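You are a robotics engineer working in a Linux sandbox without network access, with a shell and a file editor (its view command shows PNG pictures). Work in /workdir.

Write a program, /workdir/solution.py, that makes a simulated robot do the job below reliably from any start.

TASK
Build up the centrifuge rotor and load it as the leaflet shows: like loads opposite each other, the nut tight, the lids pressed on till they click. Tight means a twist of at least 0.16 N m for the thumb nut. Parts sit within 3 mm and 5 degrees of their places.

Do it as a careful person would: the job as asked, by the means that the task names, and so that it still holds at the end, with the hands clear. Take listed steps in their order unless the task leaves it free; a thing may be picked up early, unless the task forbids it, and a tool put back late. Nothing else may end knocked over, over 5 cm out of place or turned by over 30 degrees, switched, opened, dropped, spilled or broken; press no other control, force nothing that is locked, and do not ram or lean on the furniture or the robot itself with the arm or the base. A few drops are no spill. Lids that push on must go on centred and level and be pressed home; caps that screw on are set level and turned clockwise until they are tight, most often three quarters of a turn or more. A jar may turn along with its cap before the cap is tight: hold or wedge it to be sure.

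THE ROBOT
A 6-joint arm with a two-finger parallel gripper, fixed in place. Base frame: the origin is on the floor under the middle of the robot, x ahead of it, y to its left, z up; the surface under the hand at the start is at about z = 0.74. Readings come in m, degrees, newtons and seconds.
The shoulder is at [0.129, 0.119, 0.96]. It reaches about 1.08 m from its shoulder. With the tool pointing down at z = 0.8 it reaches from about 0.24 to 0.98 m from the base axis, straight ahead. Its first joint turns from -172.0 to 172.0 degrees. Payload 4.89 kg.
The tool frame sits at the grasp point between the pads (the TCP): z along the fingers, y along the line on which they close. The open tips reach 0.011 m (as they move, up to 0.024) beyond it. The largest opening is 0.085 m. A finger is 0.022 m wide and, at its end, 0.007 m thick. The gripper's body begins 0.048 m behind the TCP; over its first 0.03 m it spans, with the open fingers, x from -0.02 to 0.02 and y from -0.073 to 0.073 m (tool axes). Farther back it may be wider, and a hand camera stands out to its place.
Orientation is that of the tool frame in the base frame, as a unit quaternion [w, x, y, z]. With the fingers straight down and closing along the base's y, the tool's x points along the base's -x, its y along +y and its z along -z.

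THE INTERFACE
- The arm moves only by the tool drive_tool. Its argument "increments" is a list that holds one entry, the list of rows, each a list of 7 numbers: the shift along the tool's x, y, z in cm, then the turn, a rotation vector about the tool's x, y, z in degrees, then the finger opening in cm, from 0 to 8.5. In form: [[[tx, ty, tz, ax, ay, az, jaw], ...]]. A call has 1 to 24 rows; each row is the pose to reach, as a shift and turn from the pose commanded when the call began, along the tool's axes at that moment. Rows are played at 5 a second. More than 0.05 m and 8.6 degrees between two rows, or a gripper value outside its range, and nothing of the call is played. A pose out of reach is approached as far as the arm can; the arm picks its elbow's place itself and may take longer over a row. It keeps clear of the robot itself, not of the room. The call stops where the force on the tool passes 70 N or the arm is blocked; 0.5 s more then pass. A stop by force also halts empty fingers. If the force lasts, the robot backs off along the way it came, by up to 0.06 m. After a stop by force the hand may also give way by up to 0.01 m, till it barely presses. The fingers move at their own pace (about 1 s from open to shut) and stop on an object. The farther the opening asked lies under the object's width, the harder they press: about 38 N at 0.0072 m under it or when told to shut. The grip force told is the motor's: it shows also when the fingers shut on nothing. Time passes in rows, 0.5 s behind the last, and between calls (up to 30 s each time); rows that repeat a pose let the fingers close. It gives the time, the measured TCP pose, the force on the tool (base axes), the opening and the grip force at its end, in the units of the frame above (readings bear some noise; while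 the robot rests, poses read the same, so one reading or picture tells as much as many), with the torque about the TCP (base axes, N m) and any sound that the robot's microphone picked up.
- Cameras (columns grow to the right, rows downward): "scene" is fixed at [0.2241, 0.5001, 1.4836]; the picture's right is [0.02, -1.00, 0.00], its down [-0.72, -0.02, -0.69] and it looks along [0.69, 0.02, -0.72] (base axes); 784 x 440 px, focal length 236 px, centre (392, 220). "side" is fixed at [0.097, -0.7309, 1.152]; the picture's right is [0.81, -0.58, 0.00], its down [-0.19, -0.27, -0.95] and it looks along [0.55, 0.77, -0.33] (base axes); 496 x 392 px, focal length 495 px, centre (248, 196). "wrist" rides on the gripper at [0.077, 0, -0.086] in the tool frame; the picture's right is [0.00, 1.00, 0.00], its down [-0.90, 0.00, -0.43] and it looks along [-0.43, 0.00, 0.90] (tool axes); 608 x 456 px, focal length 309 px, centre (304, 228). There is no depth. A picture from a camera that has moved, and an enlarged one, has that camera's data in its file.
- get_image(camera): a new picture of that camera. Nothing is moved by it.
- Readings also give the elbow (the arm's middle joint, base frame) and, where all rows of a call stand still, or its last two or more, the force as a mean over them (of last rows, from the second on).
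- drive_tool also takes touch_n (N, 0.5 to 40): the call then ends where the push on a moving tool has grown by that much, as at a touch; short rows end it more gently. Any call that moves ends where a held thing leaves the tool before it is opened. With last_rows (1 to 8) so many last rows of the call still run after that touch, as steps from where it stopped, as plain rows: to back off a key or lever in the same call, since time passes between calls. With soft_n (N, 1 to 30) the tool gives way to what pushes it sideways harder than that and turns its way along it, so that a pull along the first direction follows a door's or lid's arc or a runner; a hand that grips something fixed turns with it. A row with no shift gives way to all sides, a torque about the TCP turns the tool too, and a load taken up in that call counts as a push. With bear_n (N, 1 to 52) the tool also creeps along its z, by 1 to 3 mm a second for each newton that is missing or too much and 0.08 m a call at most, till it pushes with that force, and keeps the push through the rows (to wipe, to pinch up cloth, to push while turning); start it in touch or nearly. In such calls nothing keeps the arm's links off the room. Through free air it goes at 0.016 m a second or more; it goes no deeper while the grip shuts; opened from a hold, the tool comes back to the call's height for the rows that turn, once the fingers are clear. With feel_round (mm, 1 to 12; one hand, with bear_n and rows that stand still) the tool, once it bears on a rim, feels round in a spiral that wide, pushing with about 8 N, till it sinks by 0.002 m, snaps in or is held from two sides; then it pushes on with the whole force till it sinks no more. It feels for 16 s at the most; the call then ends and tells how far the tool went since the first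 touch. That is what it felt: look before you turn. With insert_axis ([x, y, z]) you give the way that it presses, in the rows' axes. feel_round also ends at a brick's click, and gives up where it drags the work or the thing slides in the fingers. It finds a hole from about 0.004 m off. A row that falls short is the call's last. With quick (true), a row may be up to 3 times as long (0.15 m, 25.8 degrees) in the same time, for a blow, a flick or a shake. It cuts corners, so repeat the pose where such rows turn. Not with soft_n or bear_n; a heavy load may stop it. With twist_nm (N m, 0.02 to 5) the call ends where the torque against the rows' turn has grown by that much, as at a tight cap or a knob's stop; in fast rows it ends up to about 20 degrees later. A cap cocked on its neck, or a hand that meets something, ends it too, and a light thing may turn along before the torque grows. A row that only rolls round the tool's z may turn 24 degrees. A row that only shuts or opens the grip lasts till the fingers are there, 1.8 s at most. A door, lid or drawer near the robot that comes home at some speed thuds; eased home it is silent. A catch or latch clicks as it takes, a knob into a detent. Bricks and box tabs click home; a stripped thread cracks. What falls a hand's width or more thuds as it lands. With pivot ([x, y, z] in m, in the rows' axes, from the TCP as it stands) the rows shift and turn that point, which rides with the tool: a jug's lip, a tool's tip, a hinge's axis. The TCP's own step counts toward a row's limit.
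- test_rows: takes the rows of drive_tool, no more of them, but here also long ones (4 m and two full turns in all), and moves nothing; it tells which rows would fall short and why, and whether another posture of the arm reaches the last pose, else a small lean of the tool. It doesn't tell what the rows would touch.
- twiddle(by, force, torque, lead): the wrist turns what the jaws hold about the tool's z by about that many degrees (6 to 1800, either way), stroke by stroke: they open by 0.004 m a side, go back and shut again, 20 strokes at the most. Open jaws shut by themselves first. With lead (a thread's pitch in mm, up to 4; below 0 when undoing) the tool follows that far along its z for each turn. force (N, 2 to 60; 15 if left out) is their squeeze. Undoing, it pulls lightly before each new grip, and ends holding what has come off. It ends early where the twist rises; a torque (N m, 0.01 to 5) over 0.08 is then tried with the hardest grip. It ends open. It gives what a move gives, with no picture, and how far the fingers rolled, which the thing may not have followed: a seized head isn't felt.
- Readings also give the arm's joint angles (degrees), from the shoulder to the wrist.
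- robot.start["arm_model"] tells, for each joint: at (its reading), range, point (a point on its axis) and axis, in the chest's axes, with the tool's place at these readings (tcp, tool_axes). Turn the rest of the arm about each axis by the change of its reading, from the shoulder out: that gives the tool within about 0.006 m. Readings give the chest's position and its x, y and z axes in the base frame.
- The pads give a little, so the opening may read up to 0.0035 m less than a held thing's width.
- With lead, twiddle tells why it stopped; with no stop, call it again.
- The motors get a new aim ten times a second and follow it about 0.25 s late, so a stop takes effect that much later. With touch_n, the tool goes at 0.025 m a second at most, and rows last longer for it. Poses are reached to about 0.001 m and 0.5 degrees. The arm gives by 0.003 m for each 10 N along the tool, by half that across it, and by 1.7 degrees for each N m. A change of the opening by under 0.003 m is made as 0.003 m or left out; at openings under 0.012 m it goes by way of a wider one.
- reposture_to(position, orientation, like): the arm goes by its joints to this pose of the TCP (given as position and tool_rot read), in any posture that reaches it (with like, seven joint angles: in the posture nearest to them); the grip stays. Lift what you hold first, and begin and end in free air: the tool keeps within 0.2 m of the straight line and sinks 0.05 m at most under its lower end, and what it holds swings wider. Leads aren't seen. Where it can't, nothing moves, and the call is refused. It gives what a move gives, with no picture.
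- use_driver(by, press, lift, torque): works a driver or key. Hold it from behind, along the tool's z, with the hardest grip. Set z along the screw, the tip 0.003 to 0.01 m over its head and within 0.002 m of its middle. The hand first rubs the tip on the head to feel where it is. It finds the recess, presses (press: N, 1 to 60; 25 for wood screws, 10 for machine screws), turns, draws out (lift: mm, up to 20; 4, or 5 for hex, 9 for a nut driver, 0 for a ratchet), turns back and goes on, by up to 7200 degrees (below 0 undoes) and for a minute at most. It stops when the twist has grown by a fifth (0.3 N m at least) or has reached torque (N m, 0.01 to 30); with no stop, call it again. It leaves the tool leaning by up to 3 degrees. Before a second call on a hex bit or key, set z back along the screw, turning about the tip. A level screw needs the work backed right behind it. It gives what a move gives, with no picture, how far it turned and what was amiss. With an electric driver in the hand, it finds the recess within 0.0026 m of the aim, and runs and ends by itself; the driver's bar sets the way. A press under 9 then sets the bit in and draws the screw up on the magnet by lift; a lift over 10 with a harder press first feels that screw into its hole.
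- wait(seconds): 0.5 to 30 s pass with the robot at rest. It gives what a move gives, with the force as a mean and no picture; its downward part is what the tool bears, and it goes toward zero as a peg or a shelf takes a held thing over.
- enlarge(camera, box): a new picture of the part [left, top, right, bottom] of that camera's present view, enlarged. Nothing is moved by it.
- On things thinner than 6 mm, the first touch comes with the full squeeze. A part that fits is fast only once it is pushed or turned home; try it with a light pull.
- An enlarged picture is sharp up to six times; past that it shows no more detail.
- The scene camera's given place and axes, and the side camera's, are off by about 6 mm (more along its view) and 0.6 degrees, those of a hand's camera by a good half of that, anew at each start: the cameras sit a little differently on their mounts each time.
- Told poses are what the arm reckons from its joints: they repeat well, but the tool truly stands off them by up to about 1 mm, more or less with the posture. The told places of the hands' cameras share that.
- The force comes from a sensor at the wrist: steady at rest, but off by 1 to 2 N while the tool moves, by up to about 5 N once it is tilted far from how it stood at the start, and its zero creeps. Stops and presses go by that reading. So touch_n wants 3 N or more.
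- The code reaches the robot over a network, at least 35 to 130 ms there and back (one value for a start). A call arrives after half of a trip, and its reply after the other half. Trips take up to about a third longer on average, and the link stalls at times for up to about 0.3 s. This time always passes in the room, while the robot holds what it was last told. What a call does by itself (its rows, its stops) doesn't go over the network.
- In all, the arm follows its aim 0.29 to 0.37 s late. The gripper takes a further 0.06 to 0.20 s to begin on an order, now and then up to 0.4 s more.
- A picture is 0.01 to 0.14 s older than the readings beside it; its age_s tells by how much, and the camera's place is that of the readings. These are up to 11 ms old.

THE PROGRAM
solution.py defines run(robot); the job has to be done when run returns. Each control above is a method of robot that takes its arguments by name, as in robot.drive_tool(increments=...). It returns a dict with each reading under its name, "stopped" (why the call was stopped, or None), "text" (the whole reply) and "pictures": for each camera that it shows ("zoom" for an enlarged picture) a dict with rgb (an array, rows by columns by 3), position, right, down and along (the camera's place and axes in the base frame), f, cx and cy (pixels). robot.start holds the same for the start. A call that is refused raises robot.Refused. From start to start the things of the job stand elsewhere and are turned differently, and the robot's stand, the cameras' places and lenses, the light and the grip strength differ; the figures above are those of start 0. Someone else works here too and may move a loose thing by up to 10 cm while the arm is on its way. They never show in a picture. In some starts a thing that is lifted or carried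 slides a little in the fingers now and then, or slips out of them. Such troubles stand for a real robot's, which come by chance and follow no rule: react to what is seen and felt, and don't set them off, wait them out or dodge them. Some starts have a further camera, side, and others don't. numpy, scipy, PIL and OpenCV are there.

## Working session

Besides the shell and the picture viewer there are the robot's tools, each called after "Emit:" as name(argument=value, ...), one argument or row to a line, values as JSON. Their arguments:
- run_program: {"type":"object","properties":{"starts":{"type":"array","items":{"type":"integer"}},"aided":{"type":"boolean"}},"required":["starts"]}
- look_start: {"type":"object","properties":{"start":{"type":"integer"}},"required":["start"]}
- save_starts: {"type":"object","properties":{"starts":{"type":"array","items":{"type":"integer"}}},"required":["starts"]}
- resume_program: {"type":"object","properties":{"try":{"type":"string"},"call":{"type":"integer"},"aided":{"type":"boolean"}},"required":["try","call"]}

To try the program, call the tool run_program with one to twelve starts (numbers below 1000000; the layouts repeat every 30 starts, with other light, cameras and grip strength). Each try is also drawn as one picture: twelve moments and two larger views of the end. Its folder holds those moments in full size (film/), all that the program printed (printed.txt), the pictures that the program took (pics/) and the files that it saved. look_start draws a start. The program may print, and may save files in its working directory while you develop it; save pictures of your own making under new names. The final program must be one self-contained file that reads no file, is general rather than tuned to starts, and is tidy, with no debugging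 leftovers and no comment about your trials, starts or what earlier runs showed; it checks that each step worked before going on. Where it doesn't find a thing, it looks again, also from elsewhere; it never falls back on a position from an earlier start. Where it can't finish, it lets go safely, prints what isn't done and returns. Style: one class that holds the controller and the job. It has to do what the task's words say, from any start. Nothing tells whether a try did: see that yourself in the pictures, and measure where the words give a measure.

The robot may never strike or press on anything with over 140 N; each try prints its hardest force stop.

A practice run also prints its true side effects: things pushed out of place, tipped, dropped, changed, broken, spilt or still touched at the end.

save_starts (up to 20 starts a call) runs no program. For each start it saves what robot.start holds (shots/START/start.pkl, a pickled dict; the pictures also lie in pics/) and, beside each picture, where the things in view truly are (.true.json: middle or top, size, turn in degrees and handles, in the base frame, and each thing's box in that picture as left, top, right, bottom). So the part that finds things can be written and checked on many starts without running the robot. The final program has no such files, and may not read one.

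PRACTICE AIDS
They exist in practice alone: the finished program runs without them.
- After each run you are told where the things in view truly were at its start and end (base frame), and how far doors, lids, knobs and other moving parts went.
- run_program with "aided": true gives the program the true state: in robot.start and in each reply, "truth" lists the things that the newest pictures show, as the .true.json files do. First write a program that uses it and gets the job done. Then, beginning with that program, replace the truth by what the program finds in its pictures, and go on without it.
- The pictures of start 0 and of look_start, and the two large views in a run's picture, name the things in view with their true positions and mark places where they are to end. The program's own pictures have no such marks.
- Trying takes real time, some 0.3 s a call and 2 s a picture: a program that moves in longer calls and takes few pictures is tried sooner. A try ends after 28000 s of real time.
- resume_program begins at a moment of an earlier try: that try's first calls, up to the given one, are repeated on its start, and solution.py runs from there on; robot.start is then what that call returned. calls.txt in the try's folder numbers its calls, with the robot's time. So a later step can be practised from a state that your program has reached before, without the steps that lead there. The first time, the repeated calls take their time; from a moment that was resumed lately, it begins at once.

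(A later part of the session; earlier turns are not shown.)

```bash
                   links[:, 2].min() - 0.06 - TABLE, gap(links, hulls(self.others()), 0.16) - 0.06)

    def route(self, start, goal):
        """Poses from one raised pose to another that keep clear of tall things."""
        outline, best = self.outline()[::3], (-np.inf, None)
        for radius, rise in itertools.product((2.0, 0.6, 0.45), (0, 0.04, 0.1, 0.17)):
            stops = [start, goal]
            if (radius, rise) != (2.0, 0):
                outward = [(pose[:3, 3] - self.arm.foot) * [1, 1, 0] for pose in stops]
                stops[1:1] = [shift(*rise * UP - unit(out) * max(0, np.linalg.norm(out) - radius)) @ pose
                              for pose, out in zip(stops, outward)]
            if any(self.headroom(pose, outline) is None for pose in stops[1:]):
                continue
            way = [pose for a, b in zip(stops, stops[1:]) for pose in arc(self.arm, a, b) + [b]]
            room = min(min(self.headroom(pose, outline) or 0, carry(pose, outline)[:, 2].min() - CRUISE + 0.04)
                       for pose in way)
            if room > best[0] + 0.003:
                best = room, way
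            if room > 0.03:
                break
        if best[0] < 0.005:
            raise RuntimeError('there is no free way for the arm')
        return best[1]

    def rise(self):
        """The poses that lift the hand straight up to where it may travel."""
        return line(self.aim, self.raised(self.aim, self.outline()))

    def travel(self, goal):
        """Goes up and over to the goal, which lies high enough."""
        way = self.rise()
        self.drive(way + way[-1:] * (len(way) > 1) + self.route(way[-1], goal))

    def playable(self, poses):
        """Whether the robot itself finds nothing against passing through these poses."""
        way, last = [], self.aim
        for pose in poses:
            steps = arc(self.arm, last, pose)
            way += steps[::-len(steps) // 3][::-1]
            last = pose
        try:
            return 'would fall short' not in self.robot.test_rows(increments=self.rows(way))
        except self.robot.Refused:
            return True

    # ------------------------------------------------------------ looking

    def picture(self, points=None):
        """A picture of the hand camera, enlarged around the points if some are given."""
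        if points is None:
            shot = self.robot.get_image(camera='wrist')['pictures']['wrist']
        else:
            size = np.array(self.first['rgb'].shape[1::-1])
            lens = Record(pose=self.tool @ self.mount, f=self.first['f'], centre=size / 2)
            pixels = np.clip(project(lens, points)[0], 0, size)
            half = size / 2 * np.clip((1.15 * np.ptp(pixels, axis=0) / size).max() + 0.05, 1 / 6, 1)
            middle = np.clip((pixels.min(0) + pixels.max(0)) / 2, half, size - half)
            box = np.r_[middle - half, middle + half].round().astype(int).tolist()
            shot = self.robot.enlarge(camera='wrist', box=box)['pictures']['zoom']
        tool = camera_pose(shot) @ inverse(self.told_mount)
        tool[:3, 3] = self.tool[:3, 3]
        self.tool = tool
        if self.held:
            self.held.pose = tool @ self.held.grip
        return Record(rgb=shot['rgb'], f=shot['f'], centre=np.array([shot['cx'], shot['cy']]), tool=tool,
                      pose=tool @ self.mount, hand=placed(hand_blocks(self.width)[:-3], tool), made={},
                      white=self.cast * max(np.percentile(shot['rgb'][::4, ::4].mean(2), 92), 30))

    def close_up(self, thing):
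        return self.picture(skin(thing.kind, thing.pose))

    def others(self, thing=None):
        """The things that stand about, but for this one."""
        return [other for other in self.things if other is not thing and other is not self.held]

    def hiders(self, thing):
        return solids(other for other in self.things if other is not thing)

    def forget(self, thing):
        self.things = [other for other in self.things if other is not thing]

    def facing(self, point, yaw, lean, distance):
        """The tool pose that puts a point in the middle of the free part of the picture."""
        tool = hand_at(0, 0, 0, heading(point - self.arm.foot) + yaw, lean)
        tool[:3, 3] = point - tool[:3, :3] @ (self.mount[:3, 3] + distance * SIGHT)
        return tool

    def look_at(self, point, yaw, distance):
        """Brings the camera over a point, turned by about yaw from looking outward."""
        outline = self.outline()
        options = itertools.product((0, -30, 30, -60, 60, -90, 90), (5, -15, -35), (0, 0.06, 0.14))
        for more_yaw, lean, farther in sorted(options, key=lambda o: abs(o[0]) - 1.5 * o[1] + 300 * o[2]):
            tool = self.raised(self.facing(point, yaw + more_yaw, lean, distance + farther), outline)
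            if self.strain(tool, outline) < 4 + lean_of(tool) / 15 and self.playable([tool]):
                return self.travel(tool)
        raise RuntimeError('there is no place to look from')

    def sweep(self):
        """Pairs of pictures over all that the arm can reach: from above, then facing outward."""
        views, spots = [], []
        sign = np.sign(-self.tool[1, 3] + 0.08)
        for azimuths, yaw, lean, radius in [(np.linspace(-56, 70, 8), -90, 11, 0.58),
                                            (np.linspace(62, -48, 6), 0, -14, 0.92)]:
            for azimuth in azimuths[::int(sign) or 1]:
                point = self.arm.foot * [1, 1, 0] + turn('z', azimuth)[:3, 0] * radius + TABLE * UP
                spots.append(self.facing(point, yaw, lean, 0.49 / np.cos(np.radians(11 - lean))))
        self.drive(line(self.aim, shift(z=max(0, TABLE + 0.38 - self.aim[2, 3])) @ self.aim))
        for k, spot in enumerate(spots):
            for side in (-0.025, 0.025):
                self.drive(arc(self.arm, self.aim, spot @ shift(y=side)) + [spot @ shift(y=side)])
                views.append(self.picture())
        pixels = np.vstack([view.rgb[::4, ::4].reshape(-1, 3) for view in views])
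        white = np.median(pixels[pixels.min(1) >= 0.75 * np.percentile(pixels.min(1), 95)], axis=0)
        self.cast = white / white.mean()
        for view in views:
            view.white = self.cast * view.white.mean()
        return views

    def map_room(self, points):
        """Keeps the distance to whatever the points show, taken as solid down to the table."""
        cells = np.round((points - ROOM_LOW) / ROOM_CELL).astype(int)
        cells, counts = np.unique(cells[((cells >= 0) & (cells < ROOM_SIZE)).all(1)], axis=0, return_counts=True)
        heights = np.zeros(ROOM_SIZE[:2], int)
        np.maximum.at(heights, tuple(cells[counts > 3, :2].T), cells[counts > 3, 2])
        labels = ndimage.label(ndimage.binary_dilation(heights, np.ones((3, 3))))[0]
        heights[np.bincount(labels.ravel(), heights.ravel() > 0)[labels] < 14] = 0
        solid = (np.arange(ROOM_SIZE[2]) <= heights[..., None]) & (heights[..., None] > 0)
        self.room = ndimage.distance_transform_edt(~solid) * ROOM_CELL if solid.any() else np.ones(ROOM_SIZE)

    def missing(self, kind):
        return kind.count - sum(thing.kind is kind for thing in self.things)

    def identify(self, views, low, high, kinds, any_rest):
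        """Adds the missing things of these kinds that the views show between the two corners."""
        patch = Record(views=views, low=np.array(low), maps={},
                       size=tuple(int(n) for n in (np.array(high) - low) / CELL))
        for kind in filter(self.missing, kinds):
            found, hiders = [], self.hiders(None)
            for rest in kind.rests if any_rest else kind.rests[kind is LID:][:1]:
                rest = shift(z=0.005) @ rest if kind is TUBE and rest[2, 2] > 0.9 else rest
                free = (guess for guess in guesses(patch, kind, rest) if not clashes(kind, guess[1], self.things)
                        and self.free_room(skin(kind, guess[1])) > 0.005)
                for score, pose in itertools.islice(free, 2 * self.missing(kind) + 2):
                    pose = fit(kind, pose, views, hiders, reaches=(4, 3, 2, 1.5))
                    found.append((score + support(kind, pose, views, hiders)[0], pose))
            for score, pose in sorted(found, key=lambda entry: -entry[0]):
                if score > 0.6 and self.missing(kind) and not clashes(kind, pose, self.things):
                    self.things.append(Record(kind=kind, pose=pose, base=None))

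    def survey(self, first=False):
        """Finds the loose things and what else stands about; the first time, also the camera's true place."""
        corners = (-0.1, -0.95), (1.3, 1.05)
        self.things = [thing for thing in self.things if thing.base]
        views = self.sweep()
        points = np.vstack([raised_points(one, other) for one, other in zip(views[::2], views[1::2])])
        self.map_room(points[points[:, 2] > CRUISE])
        views = [view for view in views if (view.rgb.min(2) > 0.6 * view.white.min()).mean() > 0.1]
        if first:
            self.identify(views, *corners, [BLUE, YELLOW, BOTTLE, TUBE], False)
            self.calibrate(views)
            points = np.vstack([raised_points(one, other) for one, other in zip(views[::2], views[1::2])
                                if rows_between(one.tool, other.tool) < 1.3])
            self.things = []
        for any_rest in (False, True):
            self.identify(views, *corners, KINDS, any_rest)
        for thing in self.things:
            for pose, half in placed(thing.kind.hull, thing.pose):
                points = points[(np.abs(carry(inverse(pose), points)) > half + 0.022).any(1)]
        self.map_room(points)
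        if first:
            self.ground = cv2.convexHull(np.float32([thing.pose[:2, 3] for thing in self.things]))

    def calibrate(self, views):
        """Finds the hand camera's true place by looking at the coloured parts from all round."""
        marks = list(self.things)
        if len(marks) < 3:
            raise RuntimeError('too few parts are in view')
        places = np.array([mark.pose[:3, 3] for mark in marks])
        crowd = np.exp(-dot(places - places[:, None], places - places[:, None]) / 0.12 ** 2).sum(1)
        middle = places[crowd.argmax()] + 0.06 * UP
        near = []
        for yaw in (-135, -45, 45, 135):
            self.look_at(middle, yaw, 0.24)
            near.append(self.picture())
        for _ in range(2):
            self.mount, error = camera_mount(self.mount, views + near, marks, marks)
            for view in views + near:
                view.pose = view.tool @ self.mount
            for mark in marks:
                mark.pose = fit(mark.kind, mark.pose, views, self.hiders(mark))
        if error > 0.002:
            raise RuntimeError('the pictures do not agree with each other')

    def search(self, point):
        """Looks around a point, from three sides, for whatever is missing."""
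        views = []
        for yaw in (-90, 0, 90):
            self.look_at(np.r_[point[:2], TABLE + 0.03], yaw, 0.36)
            views.append(self.picture())
        for thing in self.others():
            if not thing.base and not self.confirm(thing, views, ON_TABLE):
                self.forget(thing)
        self.identify(views, point[:2] - 0.27, point[:2] + 0.27, KINDS, True)

    def confirm(self, thing, views, prior):
        """Refines a thing's pose. False if the views show that it isn't there."""
        hiders = self.hiders(thing)
        views = [view for view in views if len(showing(view, thing.kind, thing.pose, view.hand + hiders))
                 > 0.07 * len(thing.kind.edges)]
        if not views:
            return True
        pose = fit(thing.kind, thing.pose, views, hiders, prior)
        if support(thing.kind, pose, views, hiders)[0] < 0.33:
            return False
        thing.pose = pose
        return True

    def measure_grip(self, view):
        """Finds how the held part sits in the fingers, where it may have slid."""
        part, hiders = self.held, self.hiders(self.held)
        frame = view.tool @ shift(z=tip_reach(self.width) - 0.008)
        fall = -frame[2, :3]
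        results = []
        for slide, swing in [(0, 0), *itertools.product((0, 0.005, 0.01), (-8, 0, 8))][:]:
            start = frame @ shift(*slide * fall) @ turn('y', swing) @ inverse(frame) @ part.pose
            pose = fit(part.kind, start, [view], hiders, AS_HELD, frame, (3, 2, 1.2, 0.8, 0.6))
            results.append((support(part.kind, pose, [view], hiders)[0] + 0.03 * (not results), pose))
        score, part.pose = max(results, key=lambda result: result[0])
        part.grip = inverse(view.tool) @ part.pose
        return score > 0.3

    # ------------------------------------------------------------ planning

    def strain(self, tool, outline, part=None):
        """What speaks against a tool pose: lean, joints near their ends, little room. Infinite if it can't be."""
        room = self.headroom(tool, outline)
        if room is None or room < 0.006:
            return np.inf
        angles, points = joints_for(self.arm, tool), carry(tool, outline)
        slack = (np.ptp(self.arm.limits, axis=1) / 2 - np.abs(angles - self.arm.limits.mean(1))).min()
        firm = [thing for thing in self.others(part) if thing.base or thing.kind in (STAND, RACK)]
        loose = gap(points, hulls(thing for thing in self.others(part) if not any(thing is f for f in firm)), 0.012)
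        tight = min(points[:, 2].min() - TABLE - MM, gap(points, hulls(firm), 0.002))
        if slack < 8 or not 20 < angles[4] < 160 or loose < 0.002 or tight < 0.3 * MM:
            return np.inf
        return (lean_of(tool) / 15 + max(0, 25 - slack) / 8 + (angles[5] / 200) ** 2
                + max(0, 0.035 - room) / 0.006 + (0.012 - loose) / 0.003 + (0.002 - tight) / 0.002)

    def stance(self, part, poses, hold, openings, lean):
        """The best of the poses for the part to be taken up or left in, with this hold."""
        best = Record(cost=np.inf)
        closed = hand_points(hold.width)
        loaded = np.vstack([closed, skin(part.kind, inverse(hold.tool))])
        for pose, (rank, opening) in itertools.product(poses, enumerate(openings)):
            tool = pose @ hold.tool
            if lean_of(tool) > lean or abs(tool[2, 1]) > 0.2 or lean_of(tool) / 15 + rank >= best.cost:
                continue
            opened, away = hand_points(opening), tool @ shift(z=-0.055)
            cost = 0
            for stop, outline in [(tool, np.vstack([closed, opened])), (self.raised(tool, loaded), loaded),
                                  (self.raised(away, opened), opened), (away, opened),
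                                  (tool @ shift(z=-0.025), opened), (shift(z=0.04) @ tool, closed)]:
                cost = max(cost, rank + self.strain(stop, outline, part))
                if cost >= best.cost:
                    break
            else:
                best = Record(cost=cost, pose=pose, tool=tool, opening=opening * MM,
                              high=self.raised(tool, loaded))
        return best

    def plan(self, parts, goals, lean, openings):
        """The best hold in which one of the parts can be taken up and left in one of the goal poses."""
        kind, options = parts[0].kind, []
        spins = [turn('z', a) for a in range(0, 360, kind.period or 30)]
        for part, hold in itertools.product(parts, holds_for(kind.name)):
            poses = [part.pose @ spin for spin in spins]
            leans = [min(lean_of(pose @ hold.tool) for pose in side) for side in (poses, goals[:48])]
            if leans[0] < 65 and leans[1] < lean:
                options.append((hold.cost + sum(leans) / 15, part, hold, poses))
        plans, ends = [], {}
        for bound, part, hold, poses in sorted(options, key=lambda option: option[0]):
            while plans and plans[0].cost < bound + 0.6:
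                best = plans.pop(0)
                if self.playable([best.take.high, best.take.tool, best.take.high, best.leave.high, best.leave.tool]):
                    return best
            if id(hold) not in ends:
                ends[id(hold)] = self.stance(part, goals, hold, [hold.width + extra for extra in openings], lean)
            if ends[id(hold)].cost < np.inf:
                take = self.stance(part, poses, hold, hold.openings, 65)
                if take.cost < np.inf:
                    plans.append(Record(cost=hold.cost + take.cost + ends[id(hold)].cost,
                                        part=part, hold=hold, take=take, leave=ends[id(hold)]))
                    plans.sort(key=lambda entry: entry.cost)
        return next((best for best in plans if self.playable(
            [best.take.high, best.take.tool, best.take.high, best.leave.high, best.leave.tool])), None)

    def free_spots(self, part):
        """A few places on the table with room all round, the handiest first."""
        spots, blocks = [], hulls(self.others(part))
        for x, y in itertools.product(np.arange(0.1, 1.0, 0.03), np.arange(-0.8, 0.8, 0.03)):
            radius = np.hypot(x - self.arm.foot[0], y)
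            if 0.35 < radius < 0.75 and cv2.pointPolygonTest(self.ground, (x, y), True) > 0.02:
                column = np.array([[x, y, TABLE + z] for z in (0.01, 0.06, 0.15)])
                room = min(gap(column, blocks, 0.2), self.free_room(column) - 0.04) - part.kind.radius
                if room > 0.025:
                    spots.append((np.hypot(*column[0, :2] - part.pose[:2, 3]) + abs(radius - 0.55)
                                  + 5 * max(0, 0.08 - room), x, y))
        chosen = []
        for _, x, y in sorted(spots):
            if len(chosen) < 3 and all(np.hypot(x - u, y - v) > 0.1 for u, v in chosen):
                chosen.append((x, y))
        return chosen

    def plan_relay(self, parts):
        """A plan to set one of the parts down so that it is easier to take: upright, or else with its top to the robot."""
        kind = parts[0].kind
        for rest in kind.rests[kind is TUBE:2]:
            for part in sorted(parts, key=lambda thing: np.linalg.norm(thing.pose[:2, 3] - self.tool[:2, 3])):
                goals = [shift(x, y, TABLE) @ turn('z', heading([x, y]) + yaw) @ rest @ turn('z', spin)
                         for x, y in self.free_spots(part)
                         for yaw, spin in ([(a, 0) for a in range(0, 360, 30)] if rest[2, 2] > 0.9 else
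                                           itertools.product((-90, -60, -120), (0, 180)))]
                plan = goals and self.plan([part], goals, 62, (14, 8))
                if plan:
                    return plan
        return None

    # ------------------------------------------------------------ handling

    def take(self, plan):
        part, hold = plan.part, plan.hold
        part.pose, self.jaw = plan.take.pose, plan.take.opening
        away = plan.take.tool @ shift(z=-0.055)
        self.travel(self.raised(away, hand_points(round(self.jaw / MM))))
        view, middle = self.picture(), part.pose[:3, 3]
        near = [thing for thing in self.others() if not thing.base and np.linalg.norm(thing.pose[:3, 3] - middle) < 0.14]
        if not all([self.confirm(thing, [view], ON_TABLE) for thing in near]):
            self.search(middle)
            raise RuntimeError('things are not where they were')
        away = part.pose @ hold.tool @ shift(z=-0.055)
        self.drive(line(self.aim, away, 0.025) + [away])
        if not self.confirm(part, [self.close_up(part)], AS_LYING):
            self.search(middle)
            raise RuntimeError('the part is not where it was')
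        goal = part.pose @ hold.tool
        self.close_in(goal @ shift(z=-0.045), 5)
        if self.close_in(goal, 5) and rows_between(self.tool, goal, 1) > 0.003:
            self.drive(line(self.aim, away))
            raise RuntimeError('the fingers met something')
        self.set_jaw(0)
        if abs(self.width - hold.width * MM) > 3 * MM:
            self.set_jaw(plan.take.opening)
            self.drive(line(self.aim, away))
            raise RuntimeError('the fingers did not get the part')
        part.grip, part.width, self.held = inverse(hold.tool), self.width, part
        self.drive(line(self.aim, shift(z=0.04) @ self.aim, 0.015))

    def let_go(self, opening):
        part, self.held = self.held, None
        part.pose = self.tool @ part.grip
        self.set_jaw(opening)
        away = self.aim @ shift(z=-0.055)
        self.drive(line(self.aim, away, 0.015) + [away])

    def set_down(self, plan):
        part, goal = self.held, plan.leave.pose
        self.travel(self.raised(goal @ inverse(part.grip), self.outline()))
        self.measure_grip(self.close_up(part))
        tool = goal @ inverse(part.grip)
        self.drive(line(self.aim, shift(z=0.025) @ tool, 0.03))
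        self.close_in(shift(z=-0.005) @ tool, 4, 0.002)
        self.let_go(plan.leave.opening)
        if not self.confirm(part, [self.close_up(part)], AS_LYING):
            self.search(goal[:3, 3])

    def insert(self, plan, base, seat, entry):
        """Lowers the held part to its seat on the base; entry is how far above the seat they first meet."""
        part = self.held
        seat = inverse(base.pose) @ plan.leave.pose

        def goal(height):
            level = shift(*base.pose[:3, 3]) @ turn('z', heading(base.pose[:, 0]))
            return shift(z=height) @ level @ seat @ inverse(part.grip)

        high = self.raised(goal(entry + 0.02), self.outline())
        aside = shift(*-0.04 * unit(high[:3, 0] * [1, 1, 0])) @ high
        self.travel(aside if self.strain(aside, self.outline()) < plan.leave.cost + 3 else high)
        if not self.confirm(base, [self.close_up(base)], AS_FITTED):
            raise RuntimeError('the %s is not where it was' % base.kind.name)
        self.measure_grip(self.close_up(part))
        high = self.raised(goal(entry + 0.02), self.outline())
        self.drive(line(self.aim, high))
        for attempt in range(5):
            self.close_in(goal(entry + 0.008), 6, 0.005)
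            self.drive([self.aim])
            self.measure_grip(self.close_up(part))
            offset = shift(*(attempt > 1) * MM * turn('z', 120 * attempt)[:3, 0])
            self.close_in(offset @ goal(entry + 0.003), 6)
            self.close_in(offset @ goal(0.004), 8)
            self.close_in(offset @ goal(-0.004), 6, 0.0015)
            left = self.tool[2, 3] - goal(0)[2, 3]
            if left < 0.003:
                return
            self.drive(line(self.aim, shift(z=entry + 0.014 - left) @ self.aim, 0.015))
        raise RuntimeError('the %s does not go in' % part.kind.name)

    def press_home(self):
        for force in (28, 38):
            self.close_in(shift(z=-0.02) @ self.tool, force, 0.0015)
            if self.reply.get('heard'):
                return True
        return False

    def put(self, kind, base, seat, entry, lean=47):
        """Puts a part of this kind on its seat (a pose in the base's frame) and gives it."""
        for _ in range(12):
            try:
                if self.held:
                    self.put_aside()
                if not self.loose(kind):
                    self.search(self.tool[:3, 3])
                if not self.loose(kind):
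                    self.survey()
                if not self.loose(kind):
                    break
                goals = [base.pose @ seat @ turn('z', a) for a in range(0, 360, kind.period or 30)]
                plan = self.plan(self.loose(kind), goals, lean, (8, 4))
                if not plan:
                    plan = self.plan_relay(self.loose(kind))
                    if not plan:
                        break
                    self.take(plan)
                    self.set_down(plan)
                    continue
                part = plan.part
                self.take(plan)
                self.insert(plan, base, seat, entry)
                clicked = kind is not LID or self.press_home()
                self.let_go(plan.leave.opening)
                if self.confirm(part, [self.close_up(part)], AS_FITTED) and clicked:
                    part.base = base
                    return part
            except RuntimeError as trouble:
                print('trying again:', trouble)
        raise RuntimeError('a %s is not in place' % kind.name)

    def loose(self, kind):
        return [thing for thing in self.things if thing.kind is kind and not thing.base]

    def put_aside(self):
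        raise LookupError('put aside')

    def tighten(self, nut, rotor):
        top = rotor.pose[:3, 3] + 0.036 * UP
        yaw = heading(top - self.arm.foot)
        tool = hand_at(*top[:2], nut.pose[2, 3] + 0.005 + tip_reach(0.03), yaw)
        self.jaw = 0.042
        self.travel(self.raised(tool, self.outline()))
        self.drive(line(self.aim, shift(z=0.02) @ tool))
        self.close_in(tool, 5)
        for _ in range(5):
            reply = self.note(self.robot.twiddle(by=1800, force=15, torque=0.3, lead=1.5))
            self.aim, self.jaw = self.tool, self.width
            if 'torque' in (reply['stopped'] or ''):
                break
        self.set_jaw(0)
        self.drive(line(self.aim, self.aim @ turn('z', 7.9), 1)[-1:], twist_nm=0.3)
        self.set_jaw(0.042)
        away = self.aim @ shift(z=-0.055)
        self.drive(line(self.aim, away, 0.015) + [away])
        nut.pose = shift(*top)
        self.confirm(nut, [self.close_up(nut)], spread(1, 1, 3, 0.5, 0.5, 1))

    def work(self):
        self.survey(first=True)
        stand = self.loose(STAND)[0]
        rotor = self.put(ROTOR, stand, shift(z=0.046), 0.049)
        self.tighten(self.put(NUT, rotor, shift(z=0.045), 0.004), rotor)
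        buckets = [self.put(BUCKET, rotor, turn('z', a) @ shift(0, 0.0661, -0.0343), 0.057, 17)
                   for a in (0, 180, 90, 270)]
        adapters = [self.put(kind, bucket, shift(z=0.0036), 0.063, 17)
                    for kind, bucket in zip((BLUE, BLUE, YELLOW, YELLOW), buckets)]
        for adapter, x in itertools.product(adapters[:2], (-0.0125, 0.0125)):
            self.put(TUBE, adapter, shift(x, 0, 0.0059), 0.067)
        for adapter in adapters[2:]:
            self.put(BOTTLE, adapter, shift(z=0.0059), 0.067)
        for bucket in buckets:
            self.put(LID, bucket, shift(z=0.0597), 0.017, 17)
        self.drive(self.rise())


def run(robot):
    RotorJob(robot).work()
E
sed -i 's/thing.kind in (STAND, RACK)/thing.kind.name in ("stand", "rack")/' dev/p6_job.py
cat > dev/trace.py <<'E'


# ================================================================ DEV HARNESS
import pickle, time, traceback, os
_T0 = time.time(); _LOG = open('log.txt', 'w', buffering=1); _REC = dict(replies=[], fits=[], views=[]); _DEPTH = [0]; _NPIC = [0]; _NCALL = [0]
def _say(*a): print('%4d %4d' % (time.time() - _T0, _NCALL[0]), ' ' * _DEPTH[0], *a, file=_LOG)
def _p(T): return '[%.1f %.1f %.1f|%.1f t%.1f]' % (*(T[:3, 3] * 1e3 - [0, 0, 740]), heading(T[:, 0]), np.degrees(np.arccos(min(1, abs(T[2, 2])))))
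def _d(A, B):
    six = as_six(inverse(A) @ B); return '(%.1f %.1f %.1f|%.1f %.1f %.1f)' % (*six[:3] * 1e3, *np.degrees(six[3:]))
class _Robot:
    def __init__(s, r): s.r = r; s.start = r.start; s.Refused = r.Refused
    def __getattr__(s, name):
        def call(**kw):
            _NCALL[0] += 1
            try: r = getattr(s.r, name)(**kw)
            except s.Refused as e:
                _say('REFUSED', name, str(e)[:200]); _REC['replies'].append((name, kw, 'refused')); raise
            if name in ('get_image', 'enlarge'): _NPIC[0] += 1
            _REC['replies'].append((name, kw, {k: ({c: {a: b for a, b in p.items() if a != 'rgb'} for c, p in v.items()} if k == 'pictures' else v) for k, v in r.items()}))
            extra = {k: v for k, v in r.items() if k in ('heard', 'would fall short', 'fingers rolled') or k.startswith('out of')}
            if name in ('drive_tool', 'twiddle') and (r['stopped'] or extra or len(kw) > 1):
                _say('.', name, {k: v for k, v in kw.items() if k != 'increments'}, 'z %.1f' % (r['position'][2] * 1e3 - 740), r['force'], r['wrist_torque'], r['grip_width'], (r['stopped'] or '')[:_STOPLEN], extra or '')
            elif extra: _say('.', name, str(extra)[:150])
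            return r
        return call
_STOPLEN = 70
def _trace(name, before=None, after=None):
    f = getattr(RotorJob, name)
    def g(self, *a, **k):
        pre = before(self, *a, **k) if before else None
        if isinstance(pre, str): _say(name, pre)
        _DEPTH[0] += 1
        try: r = f(self, *a, **k)
        except RuntimeError as e:
            if not getattr(e, 'said', 0): _say('!!', name, e); e.said = 1
            raise
        finally: _DEPTH[0] -= 1
        if after:
            t = after(self, r, pre, *a, **k)
            if t: _say(name, '->', t)
        return r
    setattr(RotorJob, name, g)
_support = support; _LAST = []
def support(kind, pose, views, others):
    r = _support(kind, pose, views, others); _LAST.append((kind.name, r, pose, [v.n for v in views])); del _LAST[:-400]; return r
def _pic(self, r, pre, *a):
    r.n = _NPIC[0] - 1; _REC['views'].append(dict(n=r.n, tool=r.tool, f=r.f, centre=r.centre, width=self.width, white=r.white, mount=self.mount, call=_NCALL[0], held=self.held and self.held.kind.name))
def _keep(self, tag, thing, views):
    _REC['fits'].append(dict(tag=tag, call=_NCALL[0], kind=thing.kind.name, pose=thing.pose, views=[v.n for v in views], others=[(t.kind.name, t.pose) for t in self.things if t is not thing]))
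def _confirm(self, r, pre, thing, views, prior):
    if not _LAST: return '%s unseen' % thing.kind.name
    _keep(self, 'confirm', thing, views)
    if prior is not ON_TABLE or not r or _LAST[-1][1][0] < .45: return '%s %s q%.2f n%d %s %s #%d' % (thing.kind.name, r, *_LAST[-1][1], _p(_LAST[-1][2]), _d(pre[0], _LAST[-1][2]), len(_REC['fits']) - 1)
def _grip(self, r, pre, view):
    _keep(self, 'grip', self.held, [view]); A = pre[0]; B = self.held.grip; c = np.array([0, 0, tip_reach(self.width) - .008]); M = shift(*-c) @ B @ inverse(A) @ shift(*c)
    return 'q0 %.2f best %.2f %s foot %s #%d' % (_LAST[0][1][0], max(x[1][0] for x in _LAST), _d(np.eye(4), M), ((B[:3, 3] - A[:3, 3]) * 1e3).round(1), len(_REC['fits']) - 1)
def _things(self, *a, **k): return ' '.join('%s%s' % (t.kind.name[:3], _p(t.pose)) for t in self.things if not t.base) + ' missing ' + str([k.name for k in KINDS if self.missing(k)])
_trace('picture', None, _pic)
_trace('confirm', lambda s, t, v, p: (_LAST.clear(), [t.pose])[1], _confirm)
_trace('measure_grip', lambda s, v: (_LAST.clear(), [s.held.grip])[1], _grip)
_trace('survey', lambda s, **k: '', _things)
_trace('search', lambda s, p: str(p.round(3)), _things)
_trace('calibrate', None, lambda s, *a: '%s %s' % ((s.mount[:3, 3] * 1e3).round(2), _d(s.told_mount, s.mount)))
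_trace('put', lambda s, k, *a: '======== ' + k.name + ' clock %s' % s.reply['clock'], lambda s, r, pre, k, base, seat, *a: 'seat err ' + _d(base.pose @ seat @ turn('z', 0 if not k.period else k.period * round(heading((inverse(base.pose @ seat) @ r.pose)[:, 0]) / k.period)), r.pose))
_trace('plan', None, lambda s, r, *a: 'none' if not r else 'cost %.1f (hold %.1f w%d take %.1f o%d lean %d leave %.1f o%d lean %d) %s' % (r.cost, r.hold.cost, r.hold.width, r.take.cost, r.take.opening * 1e3, lean_of(r.take.tool), r.leave.cost, r.leave.opening * 1e3, lean_of(r.leave.tool), _p(r.part.pose)))
_trace('take', None, lambda s, *a: 'width %.1f' % (s.width * 1e3))
_trace('close_in', None, lambda s, r, pre, goal, *a: 'err %s' % ((s.tool[:3, 3] - goal[:3, 3]) * 1e3).round(1))
for _n in ('insert', 'set_down', 'tighten', 'travel', 'look_at'): _trace(_n)
_run = run
def run(robot):
    _say('cpus', os.cpu_count(), 'workdir', os.path.exists('/workdir/dev'), os.getcwd())
    try: _run(_Robot(robot))
    except Exception: _say(traceback.format_exc()); print(traceback.format_exc()[-300:])
    finally:
        _say('END cpu %.0f' % time.process_time())
        _REC['start'] = robot.start; pickle.dump(_REC, open('rec.pkl', 'wb'))
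E
cat > dev/build.sh <<'E'
cd /workdir; cat dev/p1_geom.py dev/p2_kinds.py dev/p3_view.py dev/p4_arm.py dev/p5_find.py dev/p6_job.py > tmp/clean.py
if [ "$1" = final ]; then cp tmp/clean.py solution.py; else cat tmp/clean.py dev/trace.py > solution.py; fi
python -m pyflakes solution.py 2>/dev/null; python -c "import ast;ast.parse(open('solution.py').read())"; wc -l tmp/clean.py
E
sh dev/build.sh
cat > tmp/t5.py <<'E'
import time,pickle,sys
exec(open('tmp/clean.py').read())
class R:
    start=pickle.load(open('shots/%s/start.pkl'%sys.argv[1],'rb')); Refused=KeyError
    def test_rows(s,increments): assert len(increments[0])<=24; return {}
j=RotorJob(R()); K={k.name:k for k in KINDS}
M,kn=pickle.load(open(f'tmp/cal{sys.argv[1]}.pkl','rb')); j.things=[Record(kind=K[n],pose=p,base=None) for n,p in kn]
j.ground = cv2.convexHull(np.float32([thing.pose[:2, 3] for thing in j.things]))
print(len(hand_points(40)))
def put(kind,base,seat,entry,lean=47):
    for it in range(3):
        t=time.time(); goals=[base.pose @ seat @ turn('z', a) for a in range(0, 360, kind.period or 30)]
        r=j.plan(j.loose(kind),goals,lean,(8,4)); d=bool(r)
        r=r or j.plan_relay(j.loose(kind))
        print(kind.name,d,round(time.time()-t,1),r and 'cost %.1f (hold %.1f w%d z%.1f take %.1f o%d lean %d leave %.1f o%d lean %d)' % (r.cost, r.hold.cost, r.hold.width,1e3*(r.hold.tool@shift(z=tip_reach(r.hold.width*MM)))[2,3], r.take.cost, r.take.opening * 1e3, lean_of(r.take.tool), r.leave.cost, r.leave.opening * 1e3, lean_of(r.leave.tool)))
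        r.part.pose=r.leave.pose
        if d: r.part.base=base; return r.part
j.put=put; j.survey=lambda **k:0; j.drive=lambda *a:0
def tighten(nut,rotor): nut.pose=shift(z=-.009)@nut.pose
j.tighten=tighten; j.work()
E
python tmp/t5.py 27
```

```text
1295 tmp/clean.py
892
rotor True 0.8 cost 12.1 (hold 1.0 w32 z24.2 take 8.1 o43 lean 45 leave 3.0 o40 lean 44)
nut True 0.4 cost 0.0 (hold 0.0 w30 z4.0 take 0.0 o48 lean 0 leave 0.0 o38 lean 0)
bucket True 0.8 cost 1.0 (hold 1.0 w40 z57.0 take 0.0 o58 lean 0 leave 0.0 o48 lean 0)
bucket True 0.3 cost 1.1 (hold 1.0 w40 z57.0 take 0.0 o58 lean 0 leave 0.0 o48 lean 0)
bucket True 0.5 cost 2.9 (hold 1.0 w40 z57.0 take 1.7 o58 lean 0 leave 0.1 o48 lean 0)
bucket True 0.6 cost 3.7 (hold 0.0 w40 z53.3 take 1.0 o58 lean 14 leave 2.7 o44 lean 15)
blue adapter True 0.4 cost 0.5 (hold 0.0 w33 z64.0 take 0.1 o51 lean 0 leave 0.4 o41 lean 0)
blue adapter True 0.1 cost 0.4 (hold 0.0 w33 z64.0 take 0.1 o51 lean 0 leave 0.4 o41 lean 0)
yellow adapter True 0.3 cost 0.5 (hold 0.0 w33 z64.0 take 0.0 o51 lean 0 leave 0.5 o41 lean 0)
yellow adapter True 0.1 cost 0.5 (hold 0.0 w33 z64.0 take 0.0 o51 lean 0 leave 0.5 o41 lean 0)
tube True 0.4 cost 0.0 (hold 0.0 w18 z84.0 take 0.0 o36 lean 0 leave 0.0 o26 lean 0)
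tube True 0.2 cost 0.0 (hold 0.0 w18 z84.0 take 0.0 o36 lean 0 leave 0.0 o26 lean 0)
tube True 0.2 cost 0.0 (hold 0.0 w18 z84.0 take 0.0 o36 lean 0 leave 0.0 o26 lean 0)
tube True 0.2 cost 0.0 (hold 0.0 w18 z84.0 take 0.0 o36 lean 0 leave 0.0 o26 lean 0)
bottle True 0.3 cost 0.0 (hold 0.0 w27 z83.3 take 0.0 o45 lean 0 leave 0.0 o35 lean 0)
bottle True 0.2 cost 0.0 (hold 0.0 w27 z83.3 take 0.0 o45 lean 0 leave 0.0 o35 lean 0)
lid False 0.9 cost 7.7 (hold 1.5 w60 z31.1 take 4.2 o78 lean 62 leave 2.0 o74 lean 29)
lid True 0.1 cost 0.2 (hold 0.0 w42 z30.0 take 0.1 o60 lean 0 leave 0.0 o50 lean 0)
lid False 6.5 cost 11.1 (hold 2.0 w60 z26.0 take 5.1 o78 lean 32 leave 4.0 o74 lean 59)
lid True 0.1 cost 0.2 (hold 0.0 w42 z30.0 take 0.2 o60 lean 0 leave 0.0 o50 lean 0)
lid False 6.8 cost 11.1 (hold 3.5 w60 z38.0 take 3.6 o78 lean 32 leave 4.0 o74 lean 59)
lid True 0.1 cost 0.3 (hold 0.0 w42 z30.0 take 0.2 o60 lean 0 leave 0.1 o50 lean 0)
lid False 0.9 cost 8.1 (hold 1.5 w60 z32.3 take 3.5 o78 lean 47 leave 3.1 o74 lean 45)
lid True 0.1 cost 0.2 (hold 0.0 w42 z30.0 take 0.1 o60 lean 0 leave 0.1 o50 lean 0)
```

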